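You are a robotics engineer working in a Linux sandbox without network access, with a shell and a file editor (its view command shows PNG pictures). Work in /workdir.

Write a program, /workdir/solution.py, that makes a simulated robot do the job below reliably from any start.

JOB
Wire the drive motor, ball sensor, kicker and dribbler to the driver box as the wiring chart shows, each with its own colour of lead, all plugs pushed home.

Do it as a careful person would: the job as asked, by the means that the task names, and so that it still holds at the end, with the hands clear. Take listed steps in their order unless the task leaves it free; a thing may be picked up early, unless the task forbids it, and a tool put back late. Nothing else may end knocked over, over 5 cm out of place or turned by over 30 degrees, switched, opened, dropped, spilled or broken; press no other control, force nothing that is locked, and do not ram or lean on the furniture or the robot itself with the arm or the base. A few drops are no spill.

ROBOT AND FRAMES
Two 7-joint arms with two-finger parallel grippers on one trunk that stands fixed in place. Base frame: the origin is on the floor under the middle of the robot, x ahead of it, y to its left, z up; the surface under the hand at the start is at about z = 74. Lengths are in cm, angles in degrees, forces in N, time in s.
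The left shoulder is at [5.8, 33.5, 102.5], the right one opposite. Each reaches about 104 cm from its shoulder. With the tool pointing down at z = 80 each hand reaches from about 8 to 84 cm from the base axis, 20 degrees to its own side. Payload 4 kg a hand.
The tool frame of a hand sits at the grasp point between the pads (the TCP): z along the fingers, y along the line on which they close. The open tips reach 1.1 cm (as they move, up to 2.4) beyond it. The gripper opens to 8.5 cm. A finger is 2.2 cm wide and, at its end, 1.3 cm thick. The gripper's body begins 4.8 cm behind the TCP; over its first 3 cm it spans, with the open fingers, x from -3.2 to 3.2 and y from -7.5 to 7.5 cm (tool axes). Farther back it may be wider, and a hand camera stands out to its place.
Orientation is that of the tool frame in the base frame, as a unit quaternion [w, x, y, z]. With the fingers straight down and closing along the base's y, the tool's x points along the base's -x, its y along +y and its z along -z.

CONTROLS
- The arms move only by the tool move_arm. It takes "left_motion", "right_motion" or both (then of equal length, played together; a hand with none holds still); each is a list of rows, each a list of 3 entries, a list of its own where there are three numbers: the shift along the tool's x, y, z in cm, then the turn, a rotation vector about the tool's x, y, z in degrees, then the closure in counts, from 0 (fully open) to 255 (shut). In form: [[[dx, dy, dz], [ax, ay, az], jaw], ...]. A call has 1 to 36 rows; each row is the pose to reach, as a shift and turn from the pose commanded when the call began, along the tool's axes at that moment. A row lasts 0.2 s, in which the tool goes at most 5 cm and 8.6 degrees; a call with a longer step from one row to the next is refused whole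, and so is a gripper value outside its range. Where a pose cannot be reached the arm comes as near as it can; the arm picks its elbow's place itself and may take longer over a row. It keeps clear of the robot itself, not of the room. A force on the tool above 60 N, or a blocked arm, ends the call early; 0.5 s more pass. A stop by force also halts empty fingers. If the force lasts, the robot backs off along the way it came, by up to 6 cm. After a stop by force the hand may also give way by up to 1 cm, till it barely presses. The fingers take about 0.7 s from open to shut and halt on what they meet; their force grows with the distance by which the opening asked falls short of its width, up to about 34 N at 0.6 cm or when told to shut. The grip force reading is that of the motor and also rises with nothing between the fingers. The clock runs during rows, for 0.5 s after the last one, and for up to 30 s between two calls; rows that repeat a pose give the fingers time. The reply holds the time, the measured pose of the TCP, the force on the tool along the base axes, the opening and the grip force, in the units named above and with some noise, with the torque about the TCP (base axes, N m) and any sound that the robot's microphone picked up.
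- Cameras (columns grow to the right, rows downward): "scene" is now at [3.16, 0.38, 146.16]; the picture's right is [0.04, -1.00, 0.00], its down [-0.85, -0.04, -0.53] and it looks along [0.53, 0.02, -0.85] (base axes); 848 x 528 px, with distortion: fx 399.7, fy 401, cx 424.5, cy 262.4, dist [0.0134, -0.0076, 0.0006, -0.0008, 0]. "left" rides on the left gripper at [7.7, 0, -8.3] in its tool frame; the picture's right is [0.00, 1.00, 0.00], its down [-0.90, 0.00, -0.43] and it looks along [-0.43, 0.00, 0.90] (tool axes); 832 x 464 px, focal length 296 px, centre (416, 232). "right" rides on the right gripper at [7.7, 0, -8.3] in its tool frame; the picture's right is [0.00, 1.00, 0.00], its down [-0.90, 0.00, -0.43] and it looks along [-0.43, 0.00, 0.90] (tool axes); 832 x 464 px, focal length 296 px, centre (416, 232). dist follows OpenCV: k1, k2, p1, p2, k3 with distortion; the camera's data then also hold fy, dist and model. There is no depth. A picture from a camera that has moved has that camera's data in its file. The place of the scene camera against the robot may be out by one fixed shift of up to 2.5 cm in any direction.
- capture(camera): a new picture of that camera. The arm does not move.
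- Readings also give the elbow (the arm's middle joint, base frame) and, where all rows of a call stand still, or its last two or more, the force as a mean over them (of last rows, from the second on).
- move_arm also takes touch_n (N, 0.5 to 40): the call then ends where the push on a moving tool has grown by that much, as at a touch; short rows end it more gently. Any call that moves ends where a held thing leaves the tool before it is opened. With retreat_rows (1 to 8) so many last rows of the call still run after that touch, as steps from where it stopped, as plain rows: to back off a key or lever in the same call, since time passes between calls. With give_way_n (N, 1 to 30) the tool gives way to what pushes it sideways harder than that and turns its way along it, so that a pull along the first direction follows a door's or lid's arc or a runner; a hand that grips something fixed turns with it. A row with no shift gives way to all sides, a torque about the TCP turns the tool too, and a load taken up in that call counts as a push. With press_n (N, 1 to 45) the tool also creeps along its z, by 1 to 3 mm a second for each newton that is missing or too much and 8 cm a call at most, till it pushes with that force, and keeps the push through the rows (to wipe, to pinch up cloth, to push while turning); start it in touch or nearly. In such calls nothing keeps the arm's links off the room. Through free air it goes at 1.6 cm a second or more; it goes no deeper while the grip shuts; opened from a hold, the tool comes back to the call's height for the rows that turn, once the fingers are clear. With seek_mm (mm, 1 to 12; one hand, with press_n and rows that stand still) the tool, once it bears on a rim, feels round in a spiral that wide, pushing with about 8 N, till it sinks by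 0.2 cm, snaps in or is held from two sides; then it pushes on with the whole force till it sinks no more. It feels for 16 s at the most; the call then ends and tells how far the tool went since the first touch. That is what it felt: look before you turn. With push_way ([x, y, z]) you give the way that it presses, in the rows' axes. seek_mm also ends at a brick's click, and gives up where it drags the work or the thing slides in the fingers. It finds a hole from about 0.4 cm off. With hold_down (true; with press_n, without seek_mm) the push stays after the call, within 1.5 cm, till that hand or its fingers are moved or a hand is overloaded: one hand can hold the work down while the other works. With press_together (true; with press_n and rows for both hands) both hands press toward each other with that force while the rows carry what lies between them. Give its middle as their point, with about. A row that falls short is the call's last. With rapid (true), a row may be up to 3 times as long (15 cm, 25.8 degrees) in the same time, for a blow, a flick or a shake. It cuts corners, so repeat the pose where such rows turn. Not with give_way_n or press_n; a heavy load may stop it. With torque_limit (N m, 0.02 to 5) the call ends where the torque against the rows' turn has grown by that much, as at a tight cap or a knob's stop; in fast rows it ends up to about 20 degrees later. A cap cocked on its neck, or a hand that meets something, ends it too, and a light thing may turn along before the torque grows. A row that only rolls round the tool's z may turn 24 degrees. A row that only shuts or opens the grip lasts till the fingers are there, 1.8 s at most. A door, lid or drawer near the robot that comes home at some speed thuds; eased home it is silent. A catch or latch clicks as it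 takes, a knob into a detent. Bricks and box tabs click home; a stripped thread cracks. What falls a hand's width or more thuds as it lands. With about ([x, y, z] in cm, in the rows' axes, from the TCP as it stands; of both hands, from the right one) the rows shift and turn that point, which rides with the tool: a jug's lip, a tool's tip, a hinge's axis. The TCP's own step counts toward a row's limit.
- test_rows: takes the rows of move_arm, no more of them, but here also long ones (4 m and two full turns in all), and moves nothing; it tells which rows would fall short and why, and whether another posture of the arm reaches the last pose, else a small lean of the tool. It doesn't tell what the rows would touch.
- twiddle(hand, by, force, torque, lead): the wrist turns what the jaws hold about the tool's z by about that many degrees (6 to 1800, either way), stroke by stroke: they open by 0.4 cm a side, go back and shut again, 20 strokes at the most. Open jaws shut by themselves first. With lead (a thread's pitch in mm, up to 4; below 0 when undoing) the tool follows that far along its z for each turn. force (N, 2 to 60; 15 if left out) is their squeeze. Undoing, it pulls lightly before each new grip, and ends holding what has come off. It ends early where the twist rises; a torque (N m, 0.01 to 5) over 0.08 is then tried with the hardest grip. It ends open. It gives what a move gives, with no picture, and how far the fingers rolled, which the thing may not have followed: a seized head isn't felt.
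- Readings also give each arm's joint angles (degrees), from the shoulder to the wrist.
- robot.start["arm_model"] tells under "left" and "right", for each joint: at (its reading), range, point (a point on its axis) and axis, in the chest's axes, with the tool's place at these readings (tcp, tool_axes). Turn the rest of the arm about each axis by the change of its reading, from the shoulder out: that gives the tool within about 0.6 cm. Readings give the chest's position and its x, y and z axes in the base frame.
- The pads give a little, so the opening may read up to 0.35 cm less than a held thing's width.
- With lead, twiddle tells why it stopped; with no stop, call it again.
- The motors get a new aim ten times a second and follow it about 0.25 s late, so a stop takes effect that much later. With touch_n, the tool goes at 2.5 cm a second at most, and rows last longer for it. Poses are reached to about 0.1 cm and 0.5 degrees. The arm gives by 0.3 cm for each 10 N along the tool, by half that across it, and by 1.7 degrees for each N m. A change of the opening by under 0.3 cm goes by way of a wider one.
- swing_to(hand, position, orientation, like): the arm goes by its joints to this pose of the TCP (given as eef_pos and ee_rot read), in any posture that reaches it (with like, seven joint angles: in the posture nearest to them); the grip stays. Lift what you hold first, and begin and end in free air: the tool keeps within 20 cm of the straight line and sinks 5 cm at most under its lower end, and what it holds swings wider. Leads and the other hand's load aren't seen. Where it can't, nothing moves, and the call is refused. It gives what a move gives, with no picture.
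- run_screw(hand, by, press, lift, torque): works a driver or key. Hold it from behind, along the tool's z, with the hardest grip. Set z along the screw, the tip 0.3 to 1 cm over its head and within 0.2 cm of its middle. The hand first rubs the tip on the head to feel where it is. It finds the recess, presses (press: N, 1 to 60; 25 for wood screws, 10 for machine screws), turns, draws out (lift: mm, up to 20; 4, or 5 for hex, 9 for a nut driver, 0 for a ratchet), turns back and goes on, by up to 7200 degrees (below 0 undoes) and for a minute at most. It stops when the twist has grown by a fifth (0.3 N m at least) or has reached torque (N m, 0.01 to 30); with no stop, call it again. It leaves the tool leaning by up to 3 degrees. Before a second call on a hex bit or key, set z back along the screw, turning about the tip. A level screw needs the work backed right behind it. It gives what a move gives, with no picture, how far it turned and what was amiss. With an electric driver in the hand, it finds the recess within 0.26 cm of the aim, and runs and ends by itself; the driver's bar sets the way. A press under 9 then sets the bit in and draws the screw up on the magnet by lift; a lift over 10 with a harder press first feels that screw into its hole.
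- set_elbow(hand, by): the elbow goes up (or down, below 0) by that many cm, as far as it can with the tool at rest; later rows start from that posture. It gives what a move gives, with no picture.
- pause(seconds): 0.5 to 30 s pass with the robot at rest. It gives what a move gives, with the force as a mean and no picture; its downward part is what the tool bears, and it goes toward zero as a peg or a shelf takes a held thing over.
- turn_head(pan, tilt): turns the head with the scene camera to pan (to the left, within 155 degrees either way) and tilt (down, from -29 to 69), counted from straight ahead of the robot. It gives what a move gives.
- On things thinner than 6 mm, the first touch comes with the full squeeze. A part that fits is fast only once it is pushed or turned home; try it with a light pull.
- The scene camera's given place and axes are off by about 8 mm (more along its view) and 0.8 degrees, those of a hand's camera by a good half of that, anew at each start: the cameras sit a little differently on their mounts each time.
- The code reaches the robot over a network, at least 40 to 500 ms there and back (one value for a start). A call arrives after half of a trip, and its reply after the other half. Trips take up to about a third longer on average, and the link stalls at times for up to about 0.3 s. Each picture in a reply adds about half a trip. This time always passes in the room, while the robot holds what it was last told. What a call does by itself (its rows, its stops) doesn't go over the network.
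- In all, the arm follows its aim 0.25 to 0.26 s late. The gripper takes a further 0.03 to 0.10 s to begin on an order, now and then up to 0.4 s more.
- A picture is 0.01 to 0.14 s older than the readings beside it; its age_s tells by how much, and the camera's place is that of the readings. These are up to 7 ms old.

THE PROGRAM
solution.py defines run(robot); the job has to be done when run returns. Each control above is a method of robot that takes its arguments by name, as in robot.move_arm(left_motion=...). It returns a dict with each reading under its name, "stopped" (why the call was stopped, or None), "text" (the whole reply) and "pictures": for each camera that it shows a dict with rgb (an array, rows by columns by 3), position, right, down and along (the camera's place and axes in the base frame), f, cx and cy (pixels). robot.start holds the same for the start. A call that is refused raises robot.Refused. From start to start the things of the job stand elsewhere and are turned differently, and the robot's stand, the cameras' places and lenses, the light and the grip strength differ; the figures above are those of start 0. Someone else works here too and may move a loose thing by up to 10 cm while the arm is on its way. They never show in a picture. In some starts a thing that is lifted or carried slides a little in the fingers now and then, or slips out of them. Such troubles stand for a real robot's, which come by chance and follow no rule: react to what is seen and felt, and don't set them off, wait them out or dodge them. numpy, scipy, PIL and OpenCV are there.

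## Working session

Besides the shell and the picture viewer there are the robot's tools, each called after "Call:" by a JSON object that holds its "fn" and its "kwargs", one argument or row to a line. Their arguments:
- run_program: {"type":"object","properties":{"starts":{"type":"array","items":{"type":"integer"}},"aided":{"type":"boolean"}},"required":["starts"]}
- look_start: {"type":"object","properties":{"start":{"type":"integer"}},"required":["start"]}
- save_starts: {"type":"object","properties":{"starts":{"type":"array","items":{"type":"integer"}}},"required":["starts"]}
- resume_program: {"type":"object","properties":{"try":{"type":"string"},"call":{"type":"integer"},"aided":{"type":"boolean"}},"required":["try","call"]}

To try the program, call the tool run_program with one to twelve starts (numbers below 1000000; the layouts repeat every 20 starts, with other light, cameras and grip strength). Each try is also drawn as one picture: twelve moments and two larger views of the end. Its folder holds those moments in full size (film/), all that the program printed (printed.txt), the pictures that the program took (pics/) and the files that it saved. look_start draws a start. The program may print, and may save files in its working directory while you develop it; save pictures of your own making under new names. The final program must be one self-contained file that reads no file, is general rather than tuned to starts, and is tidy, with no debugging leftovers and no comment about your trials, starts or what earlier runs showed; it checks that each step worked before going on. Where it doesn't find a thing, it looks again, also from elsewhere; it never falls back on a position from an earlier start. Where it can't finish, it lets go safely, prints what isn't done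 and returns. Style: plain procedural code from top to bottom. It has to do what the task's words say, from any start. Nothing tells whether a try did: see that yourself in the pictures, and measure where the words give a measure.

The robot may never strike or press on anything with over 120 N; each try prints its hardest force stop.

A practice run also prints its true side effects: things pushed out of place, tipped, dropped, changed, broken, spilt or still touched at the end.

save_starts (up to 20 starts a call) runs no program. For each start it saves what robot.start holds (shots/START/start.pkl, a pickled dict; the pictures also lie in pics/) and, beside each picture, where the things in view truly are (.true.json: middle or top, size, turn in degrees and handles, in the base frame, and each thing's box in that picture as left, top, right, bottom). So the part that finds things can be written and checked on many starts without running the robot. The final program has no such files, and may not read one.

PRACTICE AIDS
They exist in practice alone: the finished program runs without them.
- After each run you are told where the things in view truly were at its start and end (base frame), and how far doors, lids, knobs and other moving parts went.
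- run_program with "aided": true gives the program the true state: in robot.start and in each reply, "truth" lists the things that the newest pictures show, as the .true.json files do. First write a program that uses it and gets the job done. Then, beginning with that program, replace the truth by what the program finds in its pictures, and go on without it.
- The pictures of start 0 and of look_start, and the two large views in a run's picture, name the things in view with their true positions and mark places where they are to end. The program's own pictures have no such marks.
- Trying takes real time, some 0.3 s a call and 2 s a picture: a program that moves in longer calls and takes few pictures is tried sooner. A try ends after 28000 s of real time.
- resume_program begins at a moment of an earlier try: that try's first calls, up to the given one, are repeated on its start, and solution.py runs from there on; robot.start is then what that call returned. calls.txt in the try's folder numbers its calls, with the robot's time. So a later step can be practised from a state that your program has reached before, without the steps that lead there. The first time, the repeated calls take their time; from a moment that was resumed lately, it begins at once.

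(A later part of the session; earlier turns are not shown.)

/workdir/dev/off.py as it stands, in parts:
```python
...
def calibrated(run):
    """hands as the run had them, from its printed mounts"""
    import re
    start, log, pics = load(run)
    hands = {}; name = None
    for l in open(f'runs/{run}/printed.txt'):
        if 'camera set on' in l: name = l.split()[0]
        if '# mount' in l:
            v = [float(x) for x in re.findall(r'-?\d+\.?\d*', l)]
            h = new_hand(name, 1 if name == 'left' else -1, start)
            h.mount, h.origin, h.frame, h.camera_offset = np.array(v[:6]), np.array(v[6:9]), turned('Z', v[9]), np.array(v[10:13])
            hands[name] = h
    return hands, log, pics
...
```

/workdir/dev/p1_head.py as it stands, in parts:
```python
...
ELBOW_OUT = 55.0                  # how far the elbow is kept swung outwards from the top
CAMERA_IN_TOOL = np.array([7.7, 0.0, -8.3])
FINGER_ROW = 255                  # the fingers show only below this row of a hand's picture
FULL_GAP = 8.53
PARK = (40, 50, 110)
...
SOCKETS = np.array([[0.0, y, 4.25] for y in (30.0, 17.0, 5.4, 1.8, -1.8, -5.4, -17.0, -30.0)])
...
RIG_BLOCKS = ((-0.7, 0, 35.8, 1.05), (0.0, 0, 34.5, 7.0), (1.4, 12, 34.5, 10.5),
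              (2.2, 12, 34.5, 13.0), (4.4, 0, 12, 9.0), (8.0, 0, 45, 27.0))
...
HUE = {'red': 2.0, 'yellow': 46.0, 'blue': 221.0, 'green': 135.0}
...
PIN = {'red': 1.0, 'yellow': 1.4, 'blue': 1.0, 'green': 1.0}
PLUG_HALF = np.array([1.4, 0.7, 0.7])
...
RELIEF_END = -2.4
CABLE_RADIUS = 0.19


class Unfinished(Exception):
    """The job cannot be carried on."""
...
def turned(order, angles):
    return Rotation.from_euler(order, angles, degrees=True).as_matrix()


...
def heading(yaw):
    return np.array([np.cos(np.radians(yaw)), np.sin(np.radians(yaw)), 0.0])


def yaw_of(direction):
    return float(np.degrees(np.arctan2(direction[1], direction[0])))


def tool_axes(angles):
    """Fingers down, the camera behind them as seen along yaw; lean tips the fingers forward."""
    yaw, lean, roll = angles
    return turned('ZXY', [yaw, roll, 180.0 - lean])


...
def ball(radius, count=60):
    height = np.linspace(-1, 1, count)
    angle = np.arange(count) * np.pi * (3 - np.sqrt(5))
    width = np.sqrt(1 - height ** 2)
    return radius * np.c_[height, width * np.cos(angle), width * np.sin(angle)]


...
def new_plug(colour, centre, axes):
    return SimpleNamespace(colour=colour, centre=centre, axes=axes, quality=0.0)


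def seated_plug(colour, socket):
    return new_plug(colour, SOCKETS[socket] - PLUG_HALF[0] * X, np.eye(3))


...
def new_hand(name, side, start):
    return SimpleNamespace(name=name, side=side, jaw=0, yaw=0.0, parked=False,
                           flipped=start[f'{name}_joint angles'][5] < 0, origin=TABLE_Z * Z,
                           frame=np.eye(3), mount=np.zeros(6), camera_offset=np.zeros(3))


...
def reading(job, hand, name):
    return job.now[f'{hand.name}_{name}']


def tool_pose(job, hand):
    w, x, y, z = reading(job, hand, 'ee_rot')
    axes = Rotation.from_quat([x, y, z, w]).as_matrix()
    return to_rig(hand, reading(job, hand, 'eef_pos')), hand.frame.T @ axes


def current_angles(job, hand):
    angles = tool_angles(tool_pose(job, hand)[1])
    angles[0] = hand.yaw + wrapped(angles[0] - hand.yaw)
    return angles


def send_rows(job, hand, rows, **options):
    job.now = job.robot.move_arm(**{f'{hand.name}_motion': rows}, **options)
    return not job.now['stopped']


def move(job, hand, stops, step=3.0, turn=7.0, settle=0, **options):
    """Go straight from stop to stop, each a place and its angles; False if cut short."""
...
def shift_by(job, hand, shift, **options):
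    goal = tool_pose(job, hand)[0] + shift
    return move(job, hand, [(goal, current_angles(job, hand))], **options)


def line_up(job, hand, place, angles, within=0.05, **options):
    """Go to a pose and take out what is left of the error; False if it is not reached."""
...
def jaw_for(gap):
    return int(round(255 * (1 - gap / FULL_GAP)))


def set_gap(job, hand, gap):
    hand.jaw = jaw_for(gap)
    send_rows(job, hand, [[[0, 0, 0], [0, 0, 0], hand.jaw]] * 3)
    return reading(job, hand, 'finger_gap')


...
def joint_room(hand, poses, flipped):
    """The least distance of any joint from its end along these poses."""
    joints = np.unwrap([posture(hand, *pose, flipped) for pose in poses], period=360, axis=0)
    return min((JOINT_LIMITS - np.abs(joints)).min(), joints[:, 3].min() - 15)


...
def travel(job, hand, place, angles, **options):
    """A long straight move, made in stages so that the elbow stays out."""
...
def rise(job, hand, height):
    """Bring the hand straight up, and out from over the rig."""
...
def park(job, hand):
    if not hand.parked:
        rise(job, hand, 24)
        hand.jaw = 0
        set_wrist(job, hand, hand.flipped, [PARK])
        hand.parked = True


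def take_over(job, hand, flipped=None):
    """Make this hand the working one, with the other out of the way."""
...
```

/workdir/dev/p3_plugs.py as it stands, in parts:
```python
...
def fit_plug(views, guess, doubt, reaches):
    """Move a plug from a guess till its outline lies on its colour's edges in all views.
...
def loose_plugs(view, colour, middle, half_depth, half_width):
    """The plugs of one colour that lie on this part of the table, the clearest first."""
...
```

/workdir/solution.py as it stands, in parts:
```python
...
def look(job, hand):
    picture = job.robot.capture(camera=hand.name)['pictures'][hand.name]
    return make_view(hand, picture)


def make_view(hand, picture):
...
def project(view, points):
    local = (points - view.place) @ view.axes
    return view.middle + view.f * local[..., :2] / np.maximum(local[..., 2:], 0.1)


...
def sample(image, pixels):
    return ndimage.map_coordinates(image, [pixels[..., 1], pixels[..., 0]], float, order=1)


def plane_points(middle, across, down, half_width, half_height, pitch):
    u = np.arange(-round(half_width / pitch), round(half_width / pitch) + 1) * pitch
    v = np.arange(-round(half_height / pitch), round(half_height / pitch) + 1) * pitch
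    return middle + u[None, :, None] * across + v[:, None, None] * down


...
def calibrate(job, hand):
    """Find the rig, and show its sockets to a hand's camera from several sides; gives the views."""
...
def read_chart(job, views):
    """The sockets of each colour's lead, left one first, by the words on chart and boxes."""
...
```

View /workdir/v/a.png

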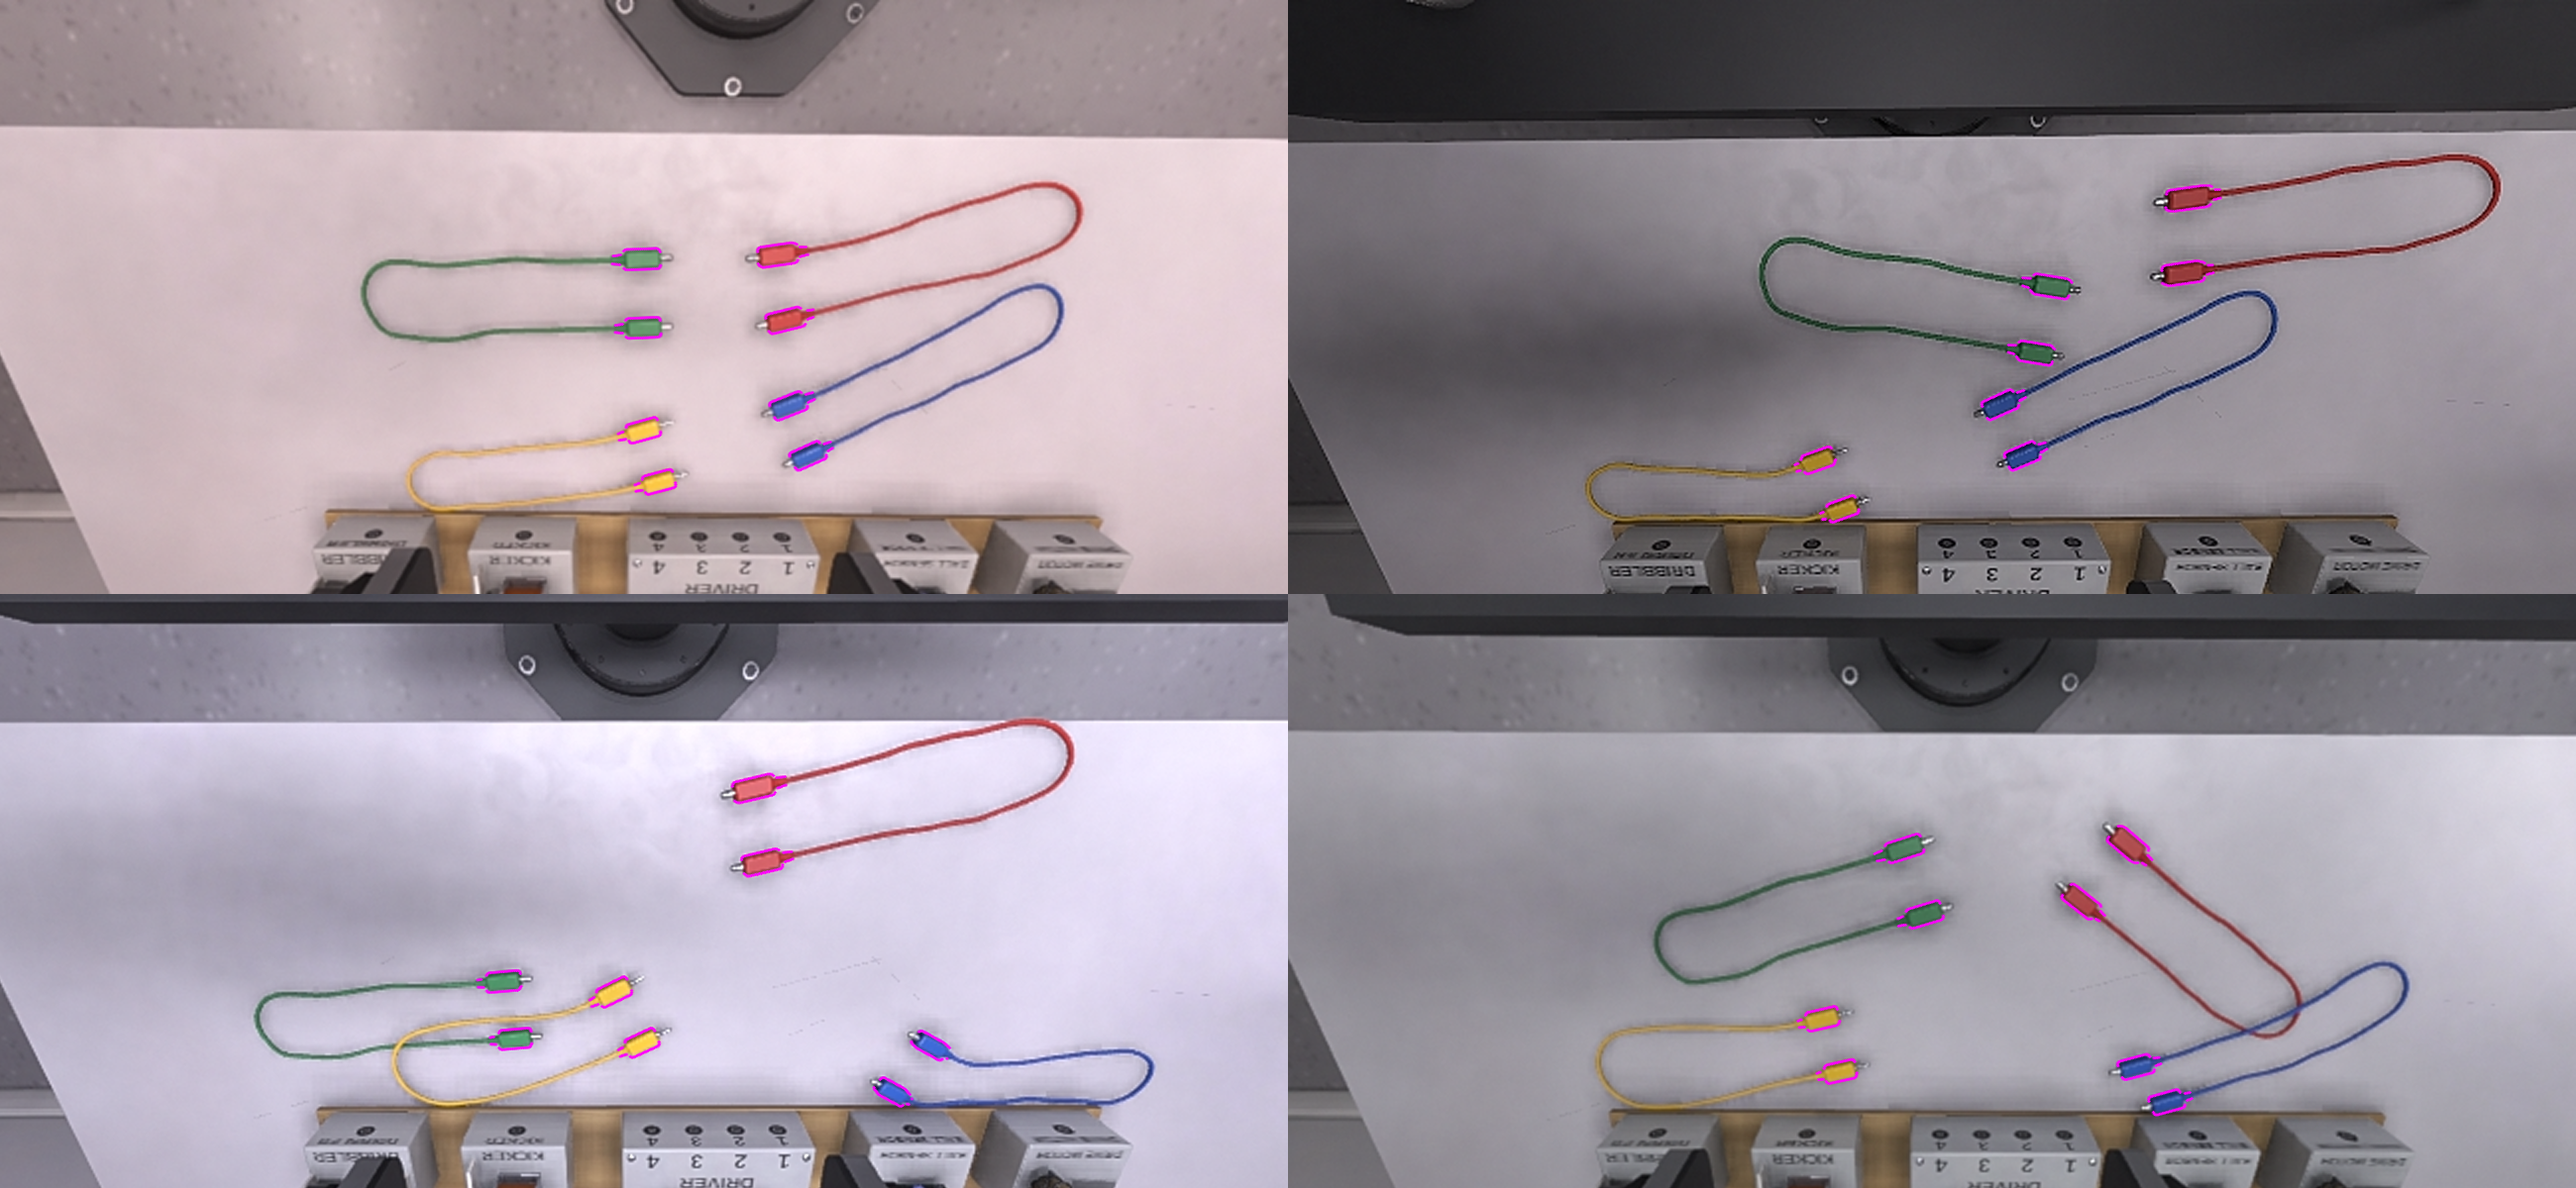

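```bash
cd /workdir && python3 - <<'EOF'
s=open('dev/p1_head.py').read()
s=s.replace("CAMERA_IN_TOOL = np.array([7.7, 0.0, -8.3])\n","CAMERA_IN_TOOL = np.array([7.9, 0.0, -9.3])\nTIP = 2.37                        # how far the nearly shut fingers reach beyond the TCP\nGIVE = np.array([0.015, 0.015, 0.03])       # per newton, along the tool's axes\n")
s=s.replace("CABLE_RADIUS = 0.19\n","CABLE_RADIUS = 0.19\nCARRY_HEIGHT = 6.5\nSTANDOFF = 0.6                    # between pin and socket before the push\n")
open('dev/p1_head.py','w').write(s)
EOF
cat >> dev/p3_plugs.py <<'EOF'


def seat_colour(view, socket):
    """The colour of the plug that stands in this socket, or None."""
    pixels = project(view, plane_points(SOCKETS[socket] + [-1.4, 0, 0.3], X, Y, 0.9, 0.45, 0.15))
    return next((colour for colour in HUE if sample(view.masks[colour], pixels).mean() > 0.7), None)


def leads_near(views, middle):
    """Points about here that are filled by leads; one view can only put them on the table."""
    heights = np.arange(0.2, 6.5, 0.25) if len(views) > 1 else [0.2]
    points = np.vstack([plane_points(np.r_[middle[:2], height], X, Y, 5, 5, 0.22).reshape(-1, 3)
                        for height in heights])
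    for view in views:
        points = points[sample(view.leads, project(view, points)) > 0.2]
    alike = np.all([[sample(view.masks[colour], project(view, points)) > 0.2 for colour in HUE]
                    for view in views], axis=0)
    return points[alike.any(0)]
EOF
cat > dev/p4_handle.py <<'EOF'


# ---------------------------------------------------------------- choosing a grip

def hand_boxes(gap):
    """One half of the hand as boxes, each with its lowest and highest corner in the tool frame."""
    pad = gap / 2
    return np.array([[[-1.1, pad, TIP - 3.8], [1.1, pad + 1.3, TIP]],
                     [[-1.35, pad, TIP - 4.7], [1.35, pad + 2.3, TIP - 3.8]],
                     [[-1.95, pad, TIP - 7.5], [1.95, pad + 3.3, TIP - 4.7]],
                     [[-1.95, 0, -8.5], [1.95, 6.6, TIP - 7.5]],
                     [[-3.8, 0, -25], [3.8, 4.5, -4.8]]])


@lru_cache
def hand_points(gap):
    shares = np.array(list(product((0, 1), (0, 0.5, 1), np.linspace(0, 1, 6))))
    half = np.vstack([low + shares * (high - low) for low, high in hand_boxes(gap)])
    return np.vstack([half, half * [1, -1, 1], CAMERA_IN_TOOL + ball(3.2)])


def rig_clearance(place, axes, gap):
    x, y, z = (place + hand_points(gap) @ axes.T).T
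    return min(np.max([front - x, least - np.abs(y), np.abs(y) - most, z - top], axis=0).min()
               for front, least, most, top in RIG_BLOCKS)


def in_the_way(points, place, axes, gap, held):
    """How many of the points the hand meets as it comes down and shuts on a thing so wide."""
    local = (points - place) @ axes
    local[:, 1] = np.abs(local[:, 1])
    boxes = hand_boxes(gap)[:3] + [[-0.12, -0.12, 0], [0.12, 0.12, 0.05]]
    struck = ((local[:, None] > boxes[:, 0]) & (local[:, None] < boxes[:, 1])).all(2).any(1)
    pinched = ((np.abs(local[:, 0]) < 1.2) & (local[:, 2] < TIP + 0.05)
               & (local[:, 1] > held / 2 + 0.3) & (local[:, 1] < gap / 2))
    return int((struck | pinched).sum())


def plug_grips(plug, leads):
    """The ways to take a plug that keep the hand off the rig, the least troublesome first."""
    pitch = np.degrees(np.arcsin(plug.axes[2, 0]))
    grips = []
    for lean, roll, ahead, depth, gap in product((10, 3, 20), (0, -11, 11), (0.2, 0.6, -0.25),
                                                 (1.9, 2.3), (3.0, 2.4, 2.0)):
        angles = np.array([yaw_of(plug.axes[:, 0]), lean + pitch, roll])
        axes = tool_axes(angles)
        place = plug.centre - axes @ [-ahead, 0, depth]
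        lack = max(0.12 - (place + hand_points(gap) @ axes.T)[:, 2].min(), 0)
        place, depth = place - lack * axes[:, 2], depth + lack
        at_socket = tool_axes((0, lean, 0))
        pushed = seated_plug(plug.colour, 0).centre - at_socket @ [-ahead, 0, depth]
        if min(rig_clearance(place, axes, gap), rig_clearance(pushed, at_socket, 2.4)) < 0.15:
            continue
        blocked = in_the_way(leads, place, axes, gap, 2 * PLUG_HALF[1])
        cost = (0.03 * abs(lean - 10) + 0.06 * abs(roll) + 0.6 * abs(ahead - 0.2)
                + 2.0 * (depth - 1.9) + 0.5 * (3.0 - gap) + 0.8 * np.sqrt(blocked))
        grips.append(SimpleNamespace(place=place, angles=angles, gap=gap, lean=lean, cost=cost,
                                     blocked=blocked))
    return sorted(grips, key=lambda grip: grip.cost)


def best_grip(hand, flipped, grips, socket):
    """The first of these grips from which the arm can also bring the plug to the socket."""
    hopeless = set()
    for grip in grips:
        if tuple(grip.angles) in hopeless:
            continue
        end = SOCKETS[socket] + [-2.0, 0, 2.0]
        yaw = grip.angles[0]
        for start_yaw in (yaw, yaw - 360 * np.sign(yaw))[:1 + (abs(yaw) > 150)]:
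            start, goal = np.r_[start_yaw, grip.angles[1:]], np.array([0, grip.lean, 0])
            poses = [(grip.place + share * (end - grip.place), start + share * (goal - start))
                     for share in (1, 0.75, 0.5, 0.25, 0)] + [(grip.place + 7 * Z, start)]
            if joint_room(hand, poses, flipped) > 5:
                return SimpleNamespace(**{**vars(grip), 'angles': start})
        hopeless.add(tuple(grip.angles))
    return None


# ---------------------------------------------------------------- taking and carrying a plug

def holds_plug(job, hand):
    return abs(reading(job, hand, 'finger_gap') - 2 * PLUG_HALF[1]) < 0.2


def go_above(job, hand, place, angles):
    """Bring the hand to a pose well over the table, keeping out from over the rig on the way."""
    rise(job, hand, 16)
    staging = np.array([min(place[0], -10), place[1], max(place[2], 18)])
    return travel(job, hand, staging, angles) and move(job, hand, [(place, angles)], settle=1)


def take_plug(job, hand, plug, grip, socket):
    """Look at a plug closely and grip it; gives how it lies in the tool frame, or None."""
    aside = heading(grip.angles[0] + 90)
    aside *= -1 if aside[0] > 0.3 or (aside[0] > -0.3 and aside[1] * hand.side > 0) else 1
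    hand.jaw = jaw_for(grip.gap)
    go_above(job, hand, np.r_[(plug.centre + 7 * aside)[:2], 16.5], grip.angles)
    views = [look(job, hand)]
    plug = fit_plug(views, plug, (0.6, 0.6, 0.15, 6, 6, 10), (0.7, 0.35, 0.2, 0.12))
    note('close', desc(plug))
    if plug.quality < 0.4:
        return None
    if not move(job, hand, [(grip.place + 11 * Z, grip.angles), (grip.place + 6.5 * Z, grip.angles)],
                settle=1):
        return None
    views.append(look(job, hand))
    plug = fit_plug(views, plug, (0.5, 0.5, 0.4, 15, 10, 6), (0.5, 0.25, 0.15, 0.1))
    note('closer', desc(plug))
    if plug.quality < 0.4:
        return None
    grip = best_grip(hand, hand.flipped, plug_grips(plug, leads_near(views, plug.centre)), socket)
    note('grip', grip)
    if grip is None or abs(grip.angles[0] - current_angles(job, hand)[0]) > 40:
        return None
    hand.jaw = jaw_for(grip.gap)
    line_up(job, hand, grip.place + 2.2 * Z, grip.angles, touch_n=5)
    move(job, hand, [(grip.place, grip.angles)], step=0.25, settle=1, touch_n=4)
    tcp, axes = tool_pose(job, hand)
    note('down', tcp - grip.place, reading(job, hand, 'force'))
    if tcp[2] < grip.place[2] + 0.45:
        set_gap(job, hand, 0)
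        note('gap', reading(job, hand, 'finger_gap'), reading(job, hand, 'force'))
        if holds_plug(job, hand):
            tcp, axes = tool_pose(job, hand)
            along = plug.axes[:, 0] @ axes
            lean = np.degrees(np.arctan2(along[2], -along[0]))
            return new_plug(plug.colour, (plug.centre - tcp) @ axes * [1, 0, 1],
                            tool_axes((0, lean, 0)).T)
    let_go(job, hand, grip.gap)
    return None


def let_go(job, hand, gap):
    set_gap(job, hand, gap)
    shift_by(job, hand, 6.5 * Z, step=1.5, settle=1)


def held_plug(job, hand, hold):
    tcp, axes = tool_pose(job, hand)
    return new_plug(hold.colour, tcp + axes @ hold.centre, axes @ hold.axes)


def pose_for(hold, centre):
    """The tool's pose that puts the held plug here, pointing at the sockets."""
    along = hold.axes[:, 0]
    angles = np.array([0, np.degrees(np.arctan2(along[2], -along[0])), 0])
    return centre - tool_axes(angles) @ hold.centre, angles


def put_down(job, hand, hold):
    """Lay the held plug on the table, clear of the rig."""
    if reading(job, hand, 'finger_gap') > 0.2:
        centre = held_plug(job, hand, hold).centre
        shift_by(job, hand, min(-9 - centre[0], 0) * X, touch_n=8)
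        shift_by(job, hand, (PLUG_HALF[2] + 0.25 - centre[2]) * Z, step=0.4, touch_n=4)
    let_go(job, hand, 3.0)


def carry(job, hand, hold, socket):
    """Bring the held plug low over the table to just before its socket."""
    standoff = seated_plug(hold.colour, socket).centre - (PIN[hold.colour] + STANDOFF) * X
    place, angles = pose_for(hold, standoff)
    start, start_angles = tool_pose(job, hand)[0], current_angles(job, hand)
    height = place[2] + CARRY_HEIGHT - standoff[2]
    stops = [(start + 1.5 * Z, start_angles), ([min(start[0], -8), start[1], height], start_angles)]
    return (move(job, hand, stops, touch_n=7)
            and travel(job, hand, [-8, place[1], height], angles, touch_n=7)
            and move(job, hand, [(np.r_[place[:2], height], angles), (place, angles)], touch_n=7)
            and holds_plug(job, hand))


# ---------------------------------------------------------------- pushing a plug home

def see_hold(job, hand, hold, doubt=(0.3, 0.03, 0.3, 0.5, 6, 0.5)):
    """How the plug lies in the tool frame, by a new picture."""
    plug = fit_plug([look(job, hand)], held_plug(job, hand, hold), doubt, (0.8, 0.4, 0.2, 0.1))
    tcp, axes = tool_pose(job, hand)
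    seen = new_plug(hold.colour, (plug.centre - tcp) @ axes, axes.T @ plug.axes)
    seen.quality = plug.quality
    note('hold', seen.centre, pose_for(seen, np.zeros(3))[1][1], round(seen.quality, 2), 'was', hold.centre, pose_for(hold, np.zeros(3))[1][1])
    return seen


def relieve(job, hand):
    """Give way till the hand no longer presses on what it holds."""
    for _ in range(2):
        axes = tool_pose(job, hand)[1]
        force = np.array(reading(job, hand, 'force')) @ hand.frame @ axes
        if np.linalg.norm(force) > 3:
            send_rows(job, hand, [[(GIVE * force).tolist(), [0, 0, 0], hand.jaw]] * 2)


def push_in(job, hand, hold, socket):
    """Push the held plug straight in; gives how far short of home it stays."""
    home = seated_plug(hold.colour, socket).centre
    shift_by(job, hand, (home[0] + 0.3 - held_plug(job, hand, hold).centre[0]) * X,
             step=0.1, settle=1, touch_n=19)
    note('pushed', held_plug(job, hand, hold).centre - home, reading(job, hand, 'force'), reading(job, hand, 'torque'))
    return home[0] - held_plug(job, hand, hold).centre[0]


def insert(job, hand, hold, socket):
    """Line the held plug up and push it home; True if it went all the way."""
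    home = seated_plug(hold.colour, socket).centre
    standoff = home - (PIN[hold.colour] + STANDOFF) * X
    for attempt in range(2):
        line_up(job, hand, *pose_for(hold, standoff), within=0.03, touch_n=7)
        see_hold(job, hand, hold)
        if push_in(job, hand, hold, socket) < 0.2:
            relieve(job, hand)
            return True
        see_hold(job, hand, hold)
        shift_by(job, hand, (standoff[0] - held_plug(job, hand, hold).centre[0]) * X, step=0.3)
    return False


def seat_gap(view, colour, socket):
    """How far the plug in this socket stands out from home, or None if none shows there."""
    home = seated_plug(colour, socket)
    plug = fit_plug([view], home, (0.6, 0.05, 0.03, 12, 1.5, 1.5), (0.9, 0.4, 0.2, 0.1))
    note('seat', socket, desc(plug))
    return home.centre[0] - plug.centre[0] if plug.quality > 0.35 else None


def plug_in(job, hand, plug, grip, socket):
    hold = take_plug(job, hand, plug, grip, socket)
    if hold is None:
        return False
    see_hold(job, hand, hold)
    if not (carry(job, hand, hold, socket) and insert(job, hand, hold, socket)):
        put_down(job, hand, hold)
        return False
    let_go(job, hand, 2.4)
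    gap = seat_gap(look(job, hand), plug.colour, socket)
    return gap is not None and gap < 0.15
EOF
cat > dev/p5_main.py <<'EOF'


# ---------------------------------------------------------------- the job

def survey(job, hand):
    """A view of the whole table, the colour in each socket and the plugs that lie loose."""
    take_over(job, hand)
    rise(job, hand, 18)
    travel(job, hand, [-20, 4 * hand.side, 38], (0, 0, 0), step=4.0, settle=1)
    view = look(job, hand)
    seats = [seat_colour(view, socket) for socket in range(len(SOCKETS))]
    plugs = []
    for colour in HUE:
        if seats.count(colour) < 2:
            plugs += loose_plugs(view, colour, -20 * X, 21, 50)[:2 - seats.count(colour)]
    note('survey', job.now['time'], seats, *['\n      ' + desc(plug) for plug in plugs])
    return view, seats, plugs


def next_step(job, view, seats, plugs):
    """The plug, socket, hand and grip that promise the least trouble, or None."""
    steps = []
    for plug in plugs:
        grips = plug_grips(plug, leads_near([view], plug.centre))
        sockets = [socket for socket in job.wiring[plug.colour] if seats[socket] is None]
        mates = [other for other in plugs if other.colour == plug.colour and other is not plug]
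        on_left = bool(mates) and (mates[0].centre - plug.centre) @ plug.axes[:, 1] < 0
        for socket, hand, flipped in product(sockets, job.hands, (True, False)):
            grip = best_grip(hand, flipped, grips, socket)
            if grip is None:
                continue
            crossed = bool(mates) and on_left != (socket == sockets[0])
            cost = (grip.cost + 4 * (1 - plug.quality) + 0.4 * hand.parked
                    + 1.2 * (flipped != hand.flipped) + 1.0 * crossed - 1.5 * (len(sockets) == 1)
                    - 0.1 * plug.centre[0] + 1.5 * job.setbacks[socket])
            steps.append(SimpleNamespace(plug=plug, socket=socket, hand=hand, flipped=flipped,
                                         grip=grip, cost=cost))
    return min(steps, key=lambda step: step.cost, default=None)


def wire(job):
    hand = min(job.hands, key=lambda hand: hand.parked)
    for _ in range(16):
        view, seats, plugs = survey(job, hand)
        if all(seats):
            return
        step = next_step(job, view, seats, plugs)
        if step is None:
            raise Unfinished('no loose plug can be taken')
        hand = step.hand
        print(f'{step.plug.colour} plug to socket {step.socket} with the {hand.name} hand')
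        note('step', step.flipped, step.cost, step.grip)
        take_over(job, hand, step.flipped)
        if not plug_in(job, hand, step.plug, step.grip, step.socket):
            note('FAILED')
            job.setbacks[step.socket] += 1
    raise Unfinished('too many attempts')


def run(robot):
    hands = [new_hand('left', 1, robot.start), new_hand('right', -1, robot.start)]
    job = SimpleNamespace(robot=robot, now=robot.start, hands=hands, setbacks=[0] * len(SOCKETS))
    try:
        prepare(job)
        wire(job)
        print('All eight plugs are home.')
    except Unfinished as reason:
        print(f'Not done: {reason}.')
    for hand in hands:
        park(job, hand)


def prepare(job):
    views = [view for hand in job.hands for view in calibrate(job, hand)]
    job.wiring = read_chart(job, views)
    print(job.wiring)
EOF
cat > dev/hook.py <<'EOF'


# ---- development only
import pickle as _pickle, time as _time, os as _os
_log = []
def _fmt(v):
    if isinstance(v, SimpleNamespace): return {k: _fmt(x) for k, x in vars(v).items()}
    return np.round(v, 2).tolist() if isinstance(v, (np.ndarray, float, np.floating)) else v
def note(*a):
    print('  #', *[_fmt(v) for v in a])
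def desc(p):
    return '%s %s ypr %s q %.2f' % (p.colour, np.round(p.centre, 2).tolist(), Rotation.from_matrix(p.axes).as_euler('ZYX', degrees=True).round(1).tolist(), p.quality)
class _Rec:
    def __init__(self, robot):
        self._r = robot; self.start = robot.start; self.Refused = robot.Refused; self.n = 0
    def __getattr__(self, name):
        def call(**kw):
            try:
                r = getattr(self._r, name)(**kw)
            except self._r.Refused as e:
                _log.append((name, kw, str(e))); print('  # refused', len(_log), name, e); raise
            s = dict(r); s['pictures'] = {c: dict(p, rgb=cv2.imencode('.png', p['rgb'])[1]) for c, p in r.get('pictures', {}).items()}
            _log.append((name, kw, s)); n = len(_log)
            if r.get('stopped'): print('  # stopped', n, r['stopped'][:110])
            for l in r['text'].split('\n'):
                if 'out of reach' in l or 'heard' in l: print('  #', n, l[:200])
            if name == 'capture': print('  # pic', sum(l[0] == 'capture' for l in _log) - 1, 'call', n)
            return r
        return call
_prepare = prepare
_RESUME = None
def prepare(job):
    if _RESUME is None: return _prepare(job)
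    job.wiring = {'red': [0, 3], 'yellow': [1, 5], 'blue': [2, 6], 'green': [4, 7]}
    for h in job.hands:
        v = _RESUME[h.name]
        h.mount, h.origin, h.frame, h.camera_offset = np.array(v[:6]), np.array(v[6:9]), turned('Z', v[9]), np.array(v[10:13])
    job.now = job.robot.pause(seconds=0.5)
    for h in job.hands:
        h.parked = bool(np.linalg.norm(np.array(reading(job, h, 'eef_pos')) - np.array(PARK) * [1, h.side, 1]) < 2)
        h.flipped = reading(job, h, 'joint angles')[5] < 0
        h.jaw = min(max(jaw_for(reading(job, h, 'finger_gap')), 0), 255)
_run = run
def run(robot):
    t = _time.time()
    try:
        _run(_Rec(robot))
    finally:
        _pickle.dump(({k: v for k, v in robot.start.items() if k != 'pictures'}, _log), open('log.pkl', 'wb'))
        print('  # wall', round(_time.time() - t), 'cpu', round(_time.process_time()))
EOF
cat > dev/build.py <<'EOF'
# python3 dev/build.py [resume RUN] [extra.py]
import sys, glob, re
a = sys.argv[1:]
s = ''.join(open(f).read() for f in sorted(glob.glob('/workdir/dev/p[0-9]_*.py')))
h = open('/workdir/dev/hook.py').read()
if a and a[0] == 'resume':
    d = {}
    for l in open(f'/workdir/runs/{a[1]}/printed.txt'):
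        if 'camera set on' in l: name = l.split()[0]
        if '# mount' in l: d[name] = [float(x) for x in re.findall(r'-?\d+\.?\d*', l)][:13]
    h = h.replace('_RESUME = None', f'_RESUME = {d}')
    a = a[2:]
s += ''.join(open(f).read() for f in a) + h
compile(s, 'solution.py', 'exec')
open('/workdir/solution.py', 'w').write(s)
EOF
cat > /tmp/t7.py <<'EOF'
exec(open('/workdir/dev/off.py').read())
import time
for run in ('008_start3','008_start13','008_start9','008_start17'):
    hands,log,pics=calibrated(run)
    p=pics[-1]; h=hands[p.cam]; t=time.time(); v=make_view(h,p.pic)
    for x in hands.values(): x.flipped=True; x.parked=x is not h
    plugs=[q for c in HUE for q in loose_plugs(v,c,np.array([-20,0,0]),21,48)]
    job=SimpleNamespace(hands=list(hands.values()),wiring={'red': [0, 3], 'yellow': [1, 5], 'blue': [2, 6], 'green': [4, 7]},setbacks=[0]*8)
    seats=[seat_colour(v,s) for s in range(8)]
    st=next_step(job,v,seats,plugs)
    print(run,time.time()-t,seats,desc(st.plug),st.socket,st.hand.name,st.flipped,st.grip)
    for q in plugs:
        g=plug_grips(q,leads_near([v],q.centre))
        print('  ',desc(q),len(g),(round(g[0].cost,2),g[0].blocked) if g else None,[(s,h.name[0],f) for s in job.wiring[q.colour] for h in job.hands for f in (1,0) if best_grip(h,f,g,s)])
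EOF
python3 /tmp/t7.py
```

```text
008_start3 3.4673986434936523 [None, None, None, None, None, None, None, None] yellow [-8.49 -6.75  0.7 ] ypr [107.4  -0.   -0.7] q 0.96 1 right True namespace(place=array([-8.31, -7.32,  2.93]), angles=array([107.41,  10.04,   0.  ]), gap=3.0, lean=10, cost=np.float64(0.7999999999999998), blocked=0)
   red [-22.92   3.08   0.7 ] ypr [-81.5   0.1   0.5] q 0.94 120 (np.float64(0.21), 0) [(0, 'l', 1), (0, 'l', 0), (0, 'r', 1), (0, 'r', 0), (3, 'l', 1), (3, 'l', 0), (3, 'r', 1), (3, 'r', 0)]
   red [-18.02   4.28   0.7 ] ypr [-75.1  -0.1   1. ] q 0.92 120 (np.float64(0.21), 0) [(0, 'l', 1), (0, 'l', 0), (0, 'r', 1), (0, 'r', 0), (3, 'l', 1), (3, 'l', 0), (3, 'r', 1), (3, 'r', 0)]
   yellow [-8.49 -6.75  0.7 ] ypr [107.4  -0.   -0.7] q 0.96 84 (np.float64(0.8), 0) [(1, 'l', 0), (1, 'r', 1), (5, 'r', 1)]
   yellow [-3.5  -5.23  0.7 ] ypr [107.5   0.1  -0.4] q 0.90 0 None []
   blue [-6.22  7.75  0.7 ] ypr [-61.4  -0.1   0.8] q 0.89 98 (np.float64(0.8), 0) [(2, 'l', 1), (2, 'l', 0), (2, 'r', 1), (2, 'r', 0), (6, 'r', 1), (6, 'r', 0)]
   blue [-10.85   5.44   0.7 ] ypr [-65.5   0.    0.9] q 0.89 120 (np.float64(0.6), 0) [(2, 'l', 1), (2, 'l', 0), (2, 'r', 1), (2, 'r', 0), (6, 'r', 1), (6, 'r', 0)]
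   green [-22.52  -7.18   0.7 ] ypr [92.5 -0.  -1.5] q 0.92 120 (np.float64(0.21), 0) [(4, 'l', 1), (4, 'l', 0), (4, 'r', 1), (7, 'r', 1)]
   green [-17.32  -6.97   0.7 ] ypr [93.   0.  -1.4] q 0.90 120 (np.float64(0.21), 0) [(4, 'l', 1), (4, 'l', 0), (4, 'r', 1), (7, 'r', 1)]
008_start13 3.3188984394073486 [None, None, None, None, None, None, None, None] blue [-6.54  1.19  0.7 ] ypr [-64.4   0.2   0.6] q 1.00 2 right True namespace(place=array([-6.79,  1.72,  2.93]), angles=array([-64.37,   9.8 ,   0.  ]), gap=3.0, lean=10, cost=np.float64(0.7999999999999998), blocked=0)
   red [-21.65  12.26   0.7 ] ypr [-82.4  -0.    0.4] q 1.00 120 (np.float64(0.21), 0) [(0, 'l', 1), (3, 'l', 1), (3, 'r', 1), (3, 'r', 0)]
   red [-26.83  11.68   0.7 ] ypr [-82.9  -0.1   0. ] q 0.92 120 (np.float64(0.21), 0) [(3, 'r', 0)]
   yellow [ -6.27 -16.52   0.7 ] ypr [110.4  -0.   -0.6] q 1.00 57 (np.float64(1.01), 0) [(1, 'l', 0), (1, 'r', 1), (5, 'l', 0), (5, 'r', 1)]
   yellow [ -1.39 -14.68   0.7 ] ypr [111.7  -0.   -0.4] q 0.94 0 None []
   blue [-11.25  -0.98   0.7 ] ypr [-64.2   0.1   0.8] q 1.00 120 (np.float64(0.8), 0) [(2, 'l', 1), (2, 'l', 0), (2, 'r', 1), (2, 'r', 0), (6, 'l', 1), (6, 'l', 0), (6, 'r', 1), (6, 'r', 0)]
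   blue [-6.54  1.19  0.7 ] ypr [-64.4   0.2   0.6] q 1.00 97 (np.float64(0.8), 0) [(2, 'l', 1), (2, 'l', 0), (2, 'r', 1), (2, 'r', 0), (6, 'l', 1), (6, 'l', 0), (6, 'r', 1), (6, 'r', 0)]
   green [-15.62   1.6    0.7 ] ypr [80.2  0.1 -0.9] q 0.96 120 (np.float64(0.21), 0) [(4, 'l', 0), (4, 'r', 1), (4, 'r', 0), (7, 'l', 0), (7, 'r', 1), (7, 'r', 0)]
   green [-20.78   2.37   0.7 ] ypr [80.7 -0.1 -0.7] q 0.94 120 (np.float64(0.21), 0) [(4, 'l', 0), (4, 'r', 1), (4, 'r', 0), (7, 'l', 0), (7, 'r', 1), (7, 'r', 0)]
008_start9 3.268073797225952 [None, None, None, None, None, None, None, None] yellow [-6.7  -6.27  0.7 ] ypr [117.1  -0.   -0.8] q 0.92 5 right True namespace(place=array([-6.45, -6.76,  2.64]), angles=array([117.07,  10.04,   0.  ]), gap=3.0, lean=10, cost=np.float64(0.2192004667194949), blocked=0)
   red [-21.65   2.63   0.7 ] ypr [-77.    0.1   0.7] q 0.96 120 (np.float64(0.21), 0) [(0, 'l', 1), (0, 'l', 0), (3, 'l', 1), (3, 'l', 0), (3, 'r', 1), (3, 'r', 0)]
   red [-26.74   1.53   0.7 ] ypr [-77.5   0.2   0.3] q 0.94 120 (np.float64(0.21), 0) [(0, 'l', 1), (0, 'l', 0), (3, 'l', 1), (3, 'l', 0), (3, 'r', 0)]
   yellow [-11.35  -8.64   0.7 ] ypr [117.2  -0.   -0.9] q 1.00 120 (np.float64(0.21), 0) [(1, 'l', 0), (1, 'r', 1), (5, 'l', 0), (5, 'r', 1)]
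   yellow [-6.7  -6.27  0.7 ] ypr [117.1  -0.   -0.8] q 0.92 66 (np.float64(0.22), 0) [(1, 'l', 0), (1, 'r', 1), (5, 'l', 0), (5, 'r', 1)]
   blue [-1.77 16.31  0.7 ] ypr [-119.2   -0.3    0.1] q 0.98 0 None []
   blue [-6.38 18.75  0.7 ] ypr [-118.2   -0.4    0.2] q 0.95 39 (np.float64(0.21), 0) [(2, 'l', 1), (6, 'l', 1)]
   green [-12.3  -17.73   0.7 ] ypr [94.9 -0.1 -1.1] q 0.98 120 (np.float64(0.8), 0) [(4, 'l', 1), (4, 'l', 0), (4, 'r', 1), (7, 'l', 1), (7, 'l', 0), (7, 'r', 1)]
   green [ -7.11 -17.22   0.7 ] ypr [95.2 -0.1 -0.8] q 0.90 66 (np.float64(0.8), 0) [(4, 'l', 0), (4, 'r', 1), (7, 'l', 0), (7, 'r', 1)]
008_start17 3.3599534034729004 [None, None, None, None, None, None, None, None] yellow [ -9.32 -15.56   0.7 ] ypr [103.8  -0.1  -0.7] q 0.98 1 right True namespace(place=array([ -9.25, -15.85,   2.59]), angles=array([103.83,   3.08,   0.  ]), gap=3.0, lean=3, cost=np.float64(0.21), blocked=0)
   red [-23.57   8.37   0.7 ] ypr [-125.5    0.    -0.5] q 0.90 120 (np.float64(0.21), 0) [(0, 'l', 1), (3, 'l', 1), (3, 'r', 0)]
   red [-19.3    5.38   0.7 ] ypr [-125.1    0.    -0.1] q 0.88 120 (np.float64(0.21), 0) [(0, 'l', 1), (3, 'l', 1), (3, 'r', 0)]
   yellow [ -9.32 -15.56   0.7 ] ypr [103.8  -0.1  -0.7] q 0.98 120 (np.float64(0.21), 0) [(1, 'l', 1), (1, 'l', 0), (1, 'r', 1), (5, 'l', 1), (5, 'l', 0), (5, 'r', 1)]
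   yellow [ -4.26 -14.26   0.7 ] ypr [104.2  -0.1  -0.6] q 0.96 0 None []
   blue [-1.24 15.47  0.7 ] ypr [-71.3  -0.3   0.2] q 0.96 0 None []
   blue [-4.83 12.06  0.7 ] ypr [-72.5  -0.2   0.5] q 0.90 42 (np.float64(1.84), 0) [(2, 'l', 1), (2, 'l', 0), (2, 'r', 1), (2, 'r', 0), (6, 'l', 1), (6, 'l', 0), (6, 'r', 1), (6, 'r', 0)]
   green [-18.26  -6.89   0.7 ] ypr [107.   -0.   -1.2] q 0.96 120 (np.float64(0.21), 0) [(4, 'l', 0), (4, 'r', 1), (7, 'r', 1)]
   green [-23.22  -8.48   0.7 ] ypr [107.    0.   -1.2] q 0.94 120 (np.float64(0.21), 0) [(4, 'l', 0), (4, 'r', 1), (4, 'r', 0), (7, 'r', 1), (7, 'r', 0)]
```

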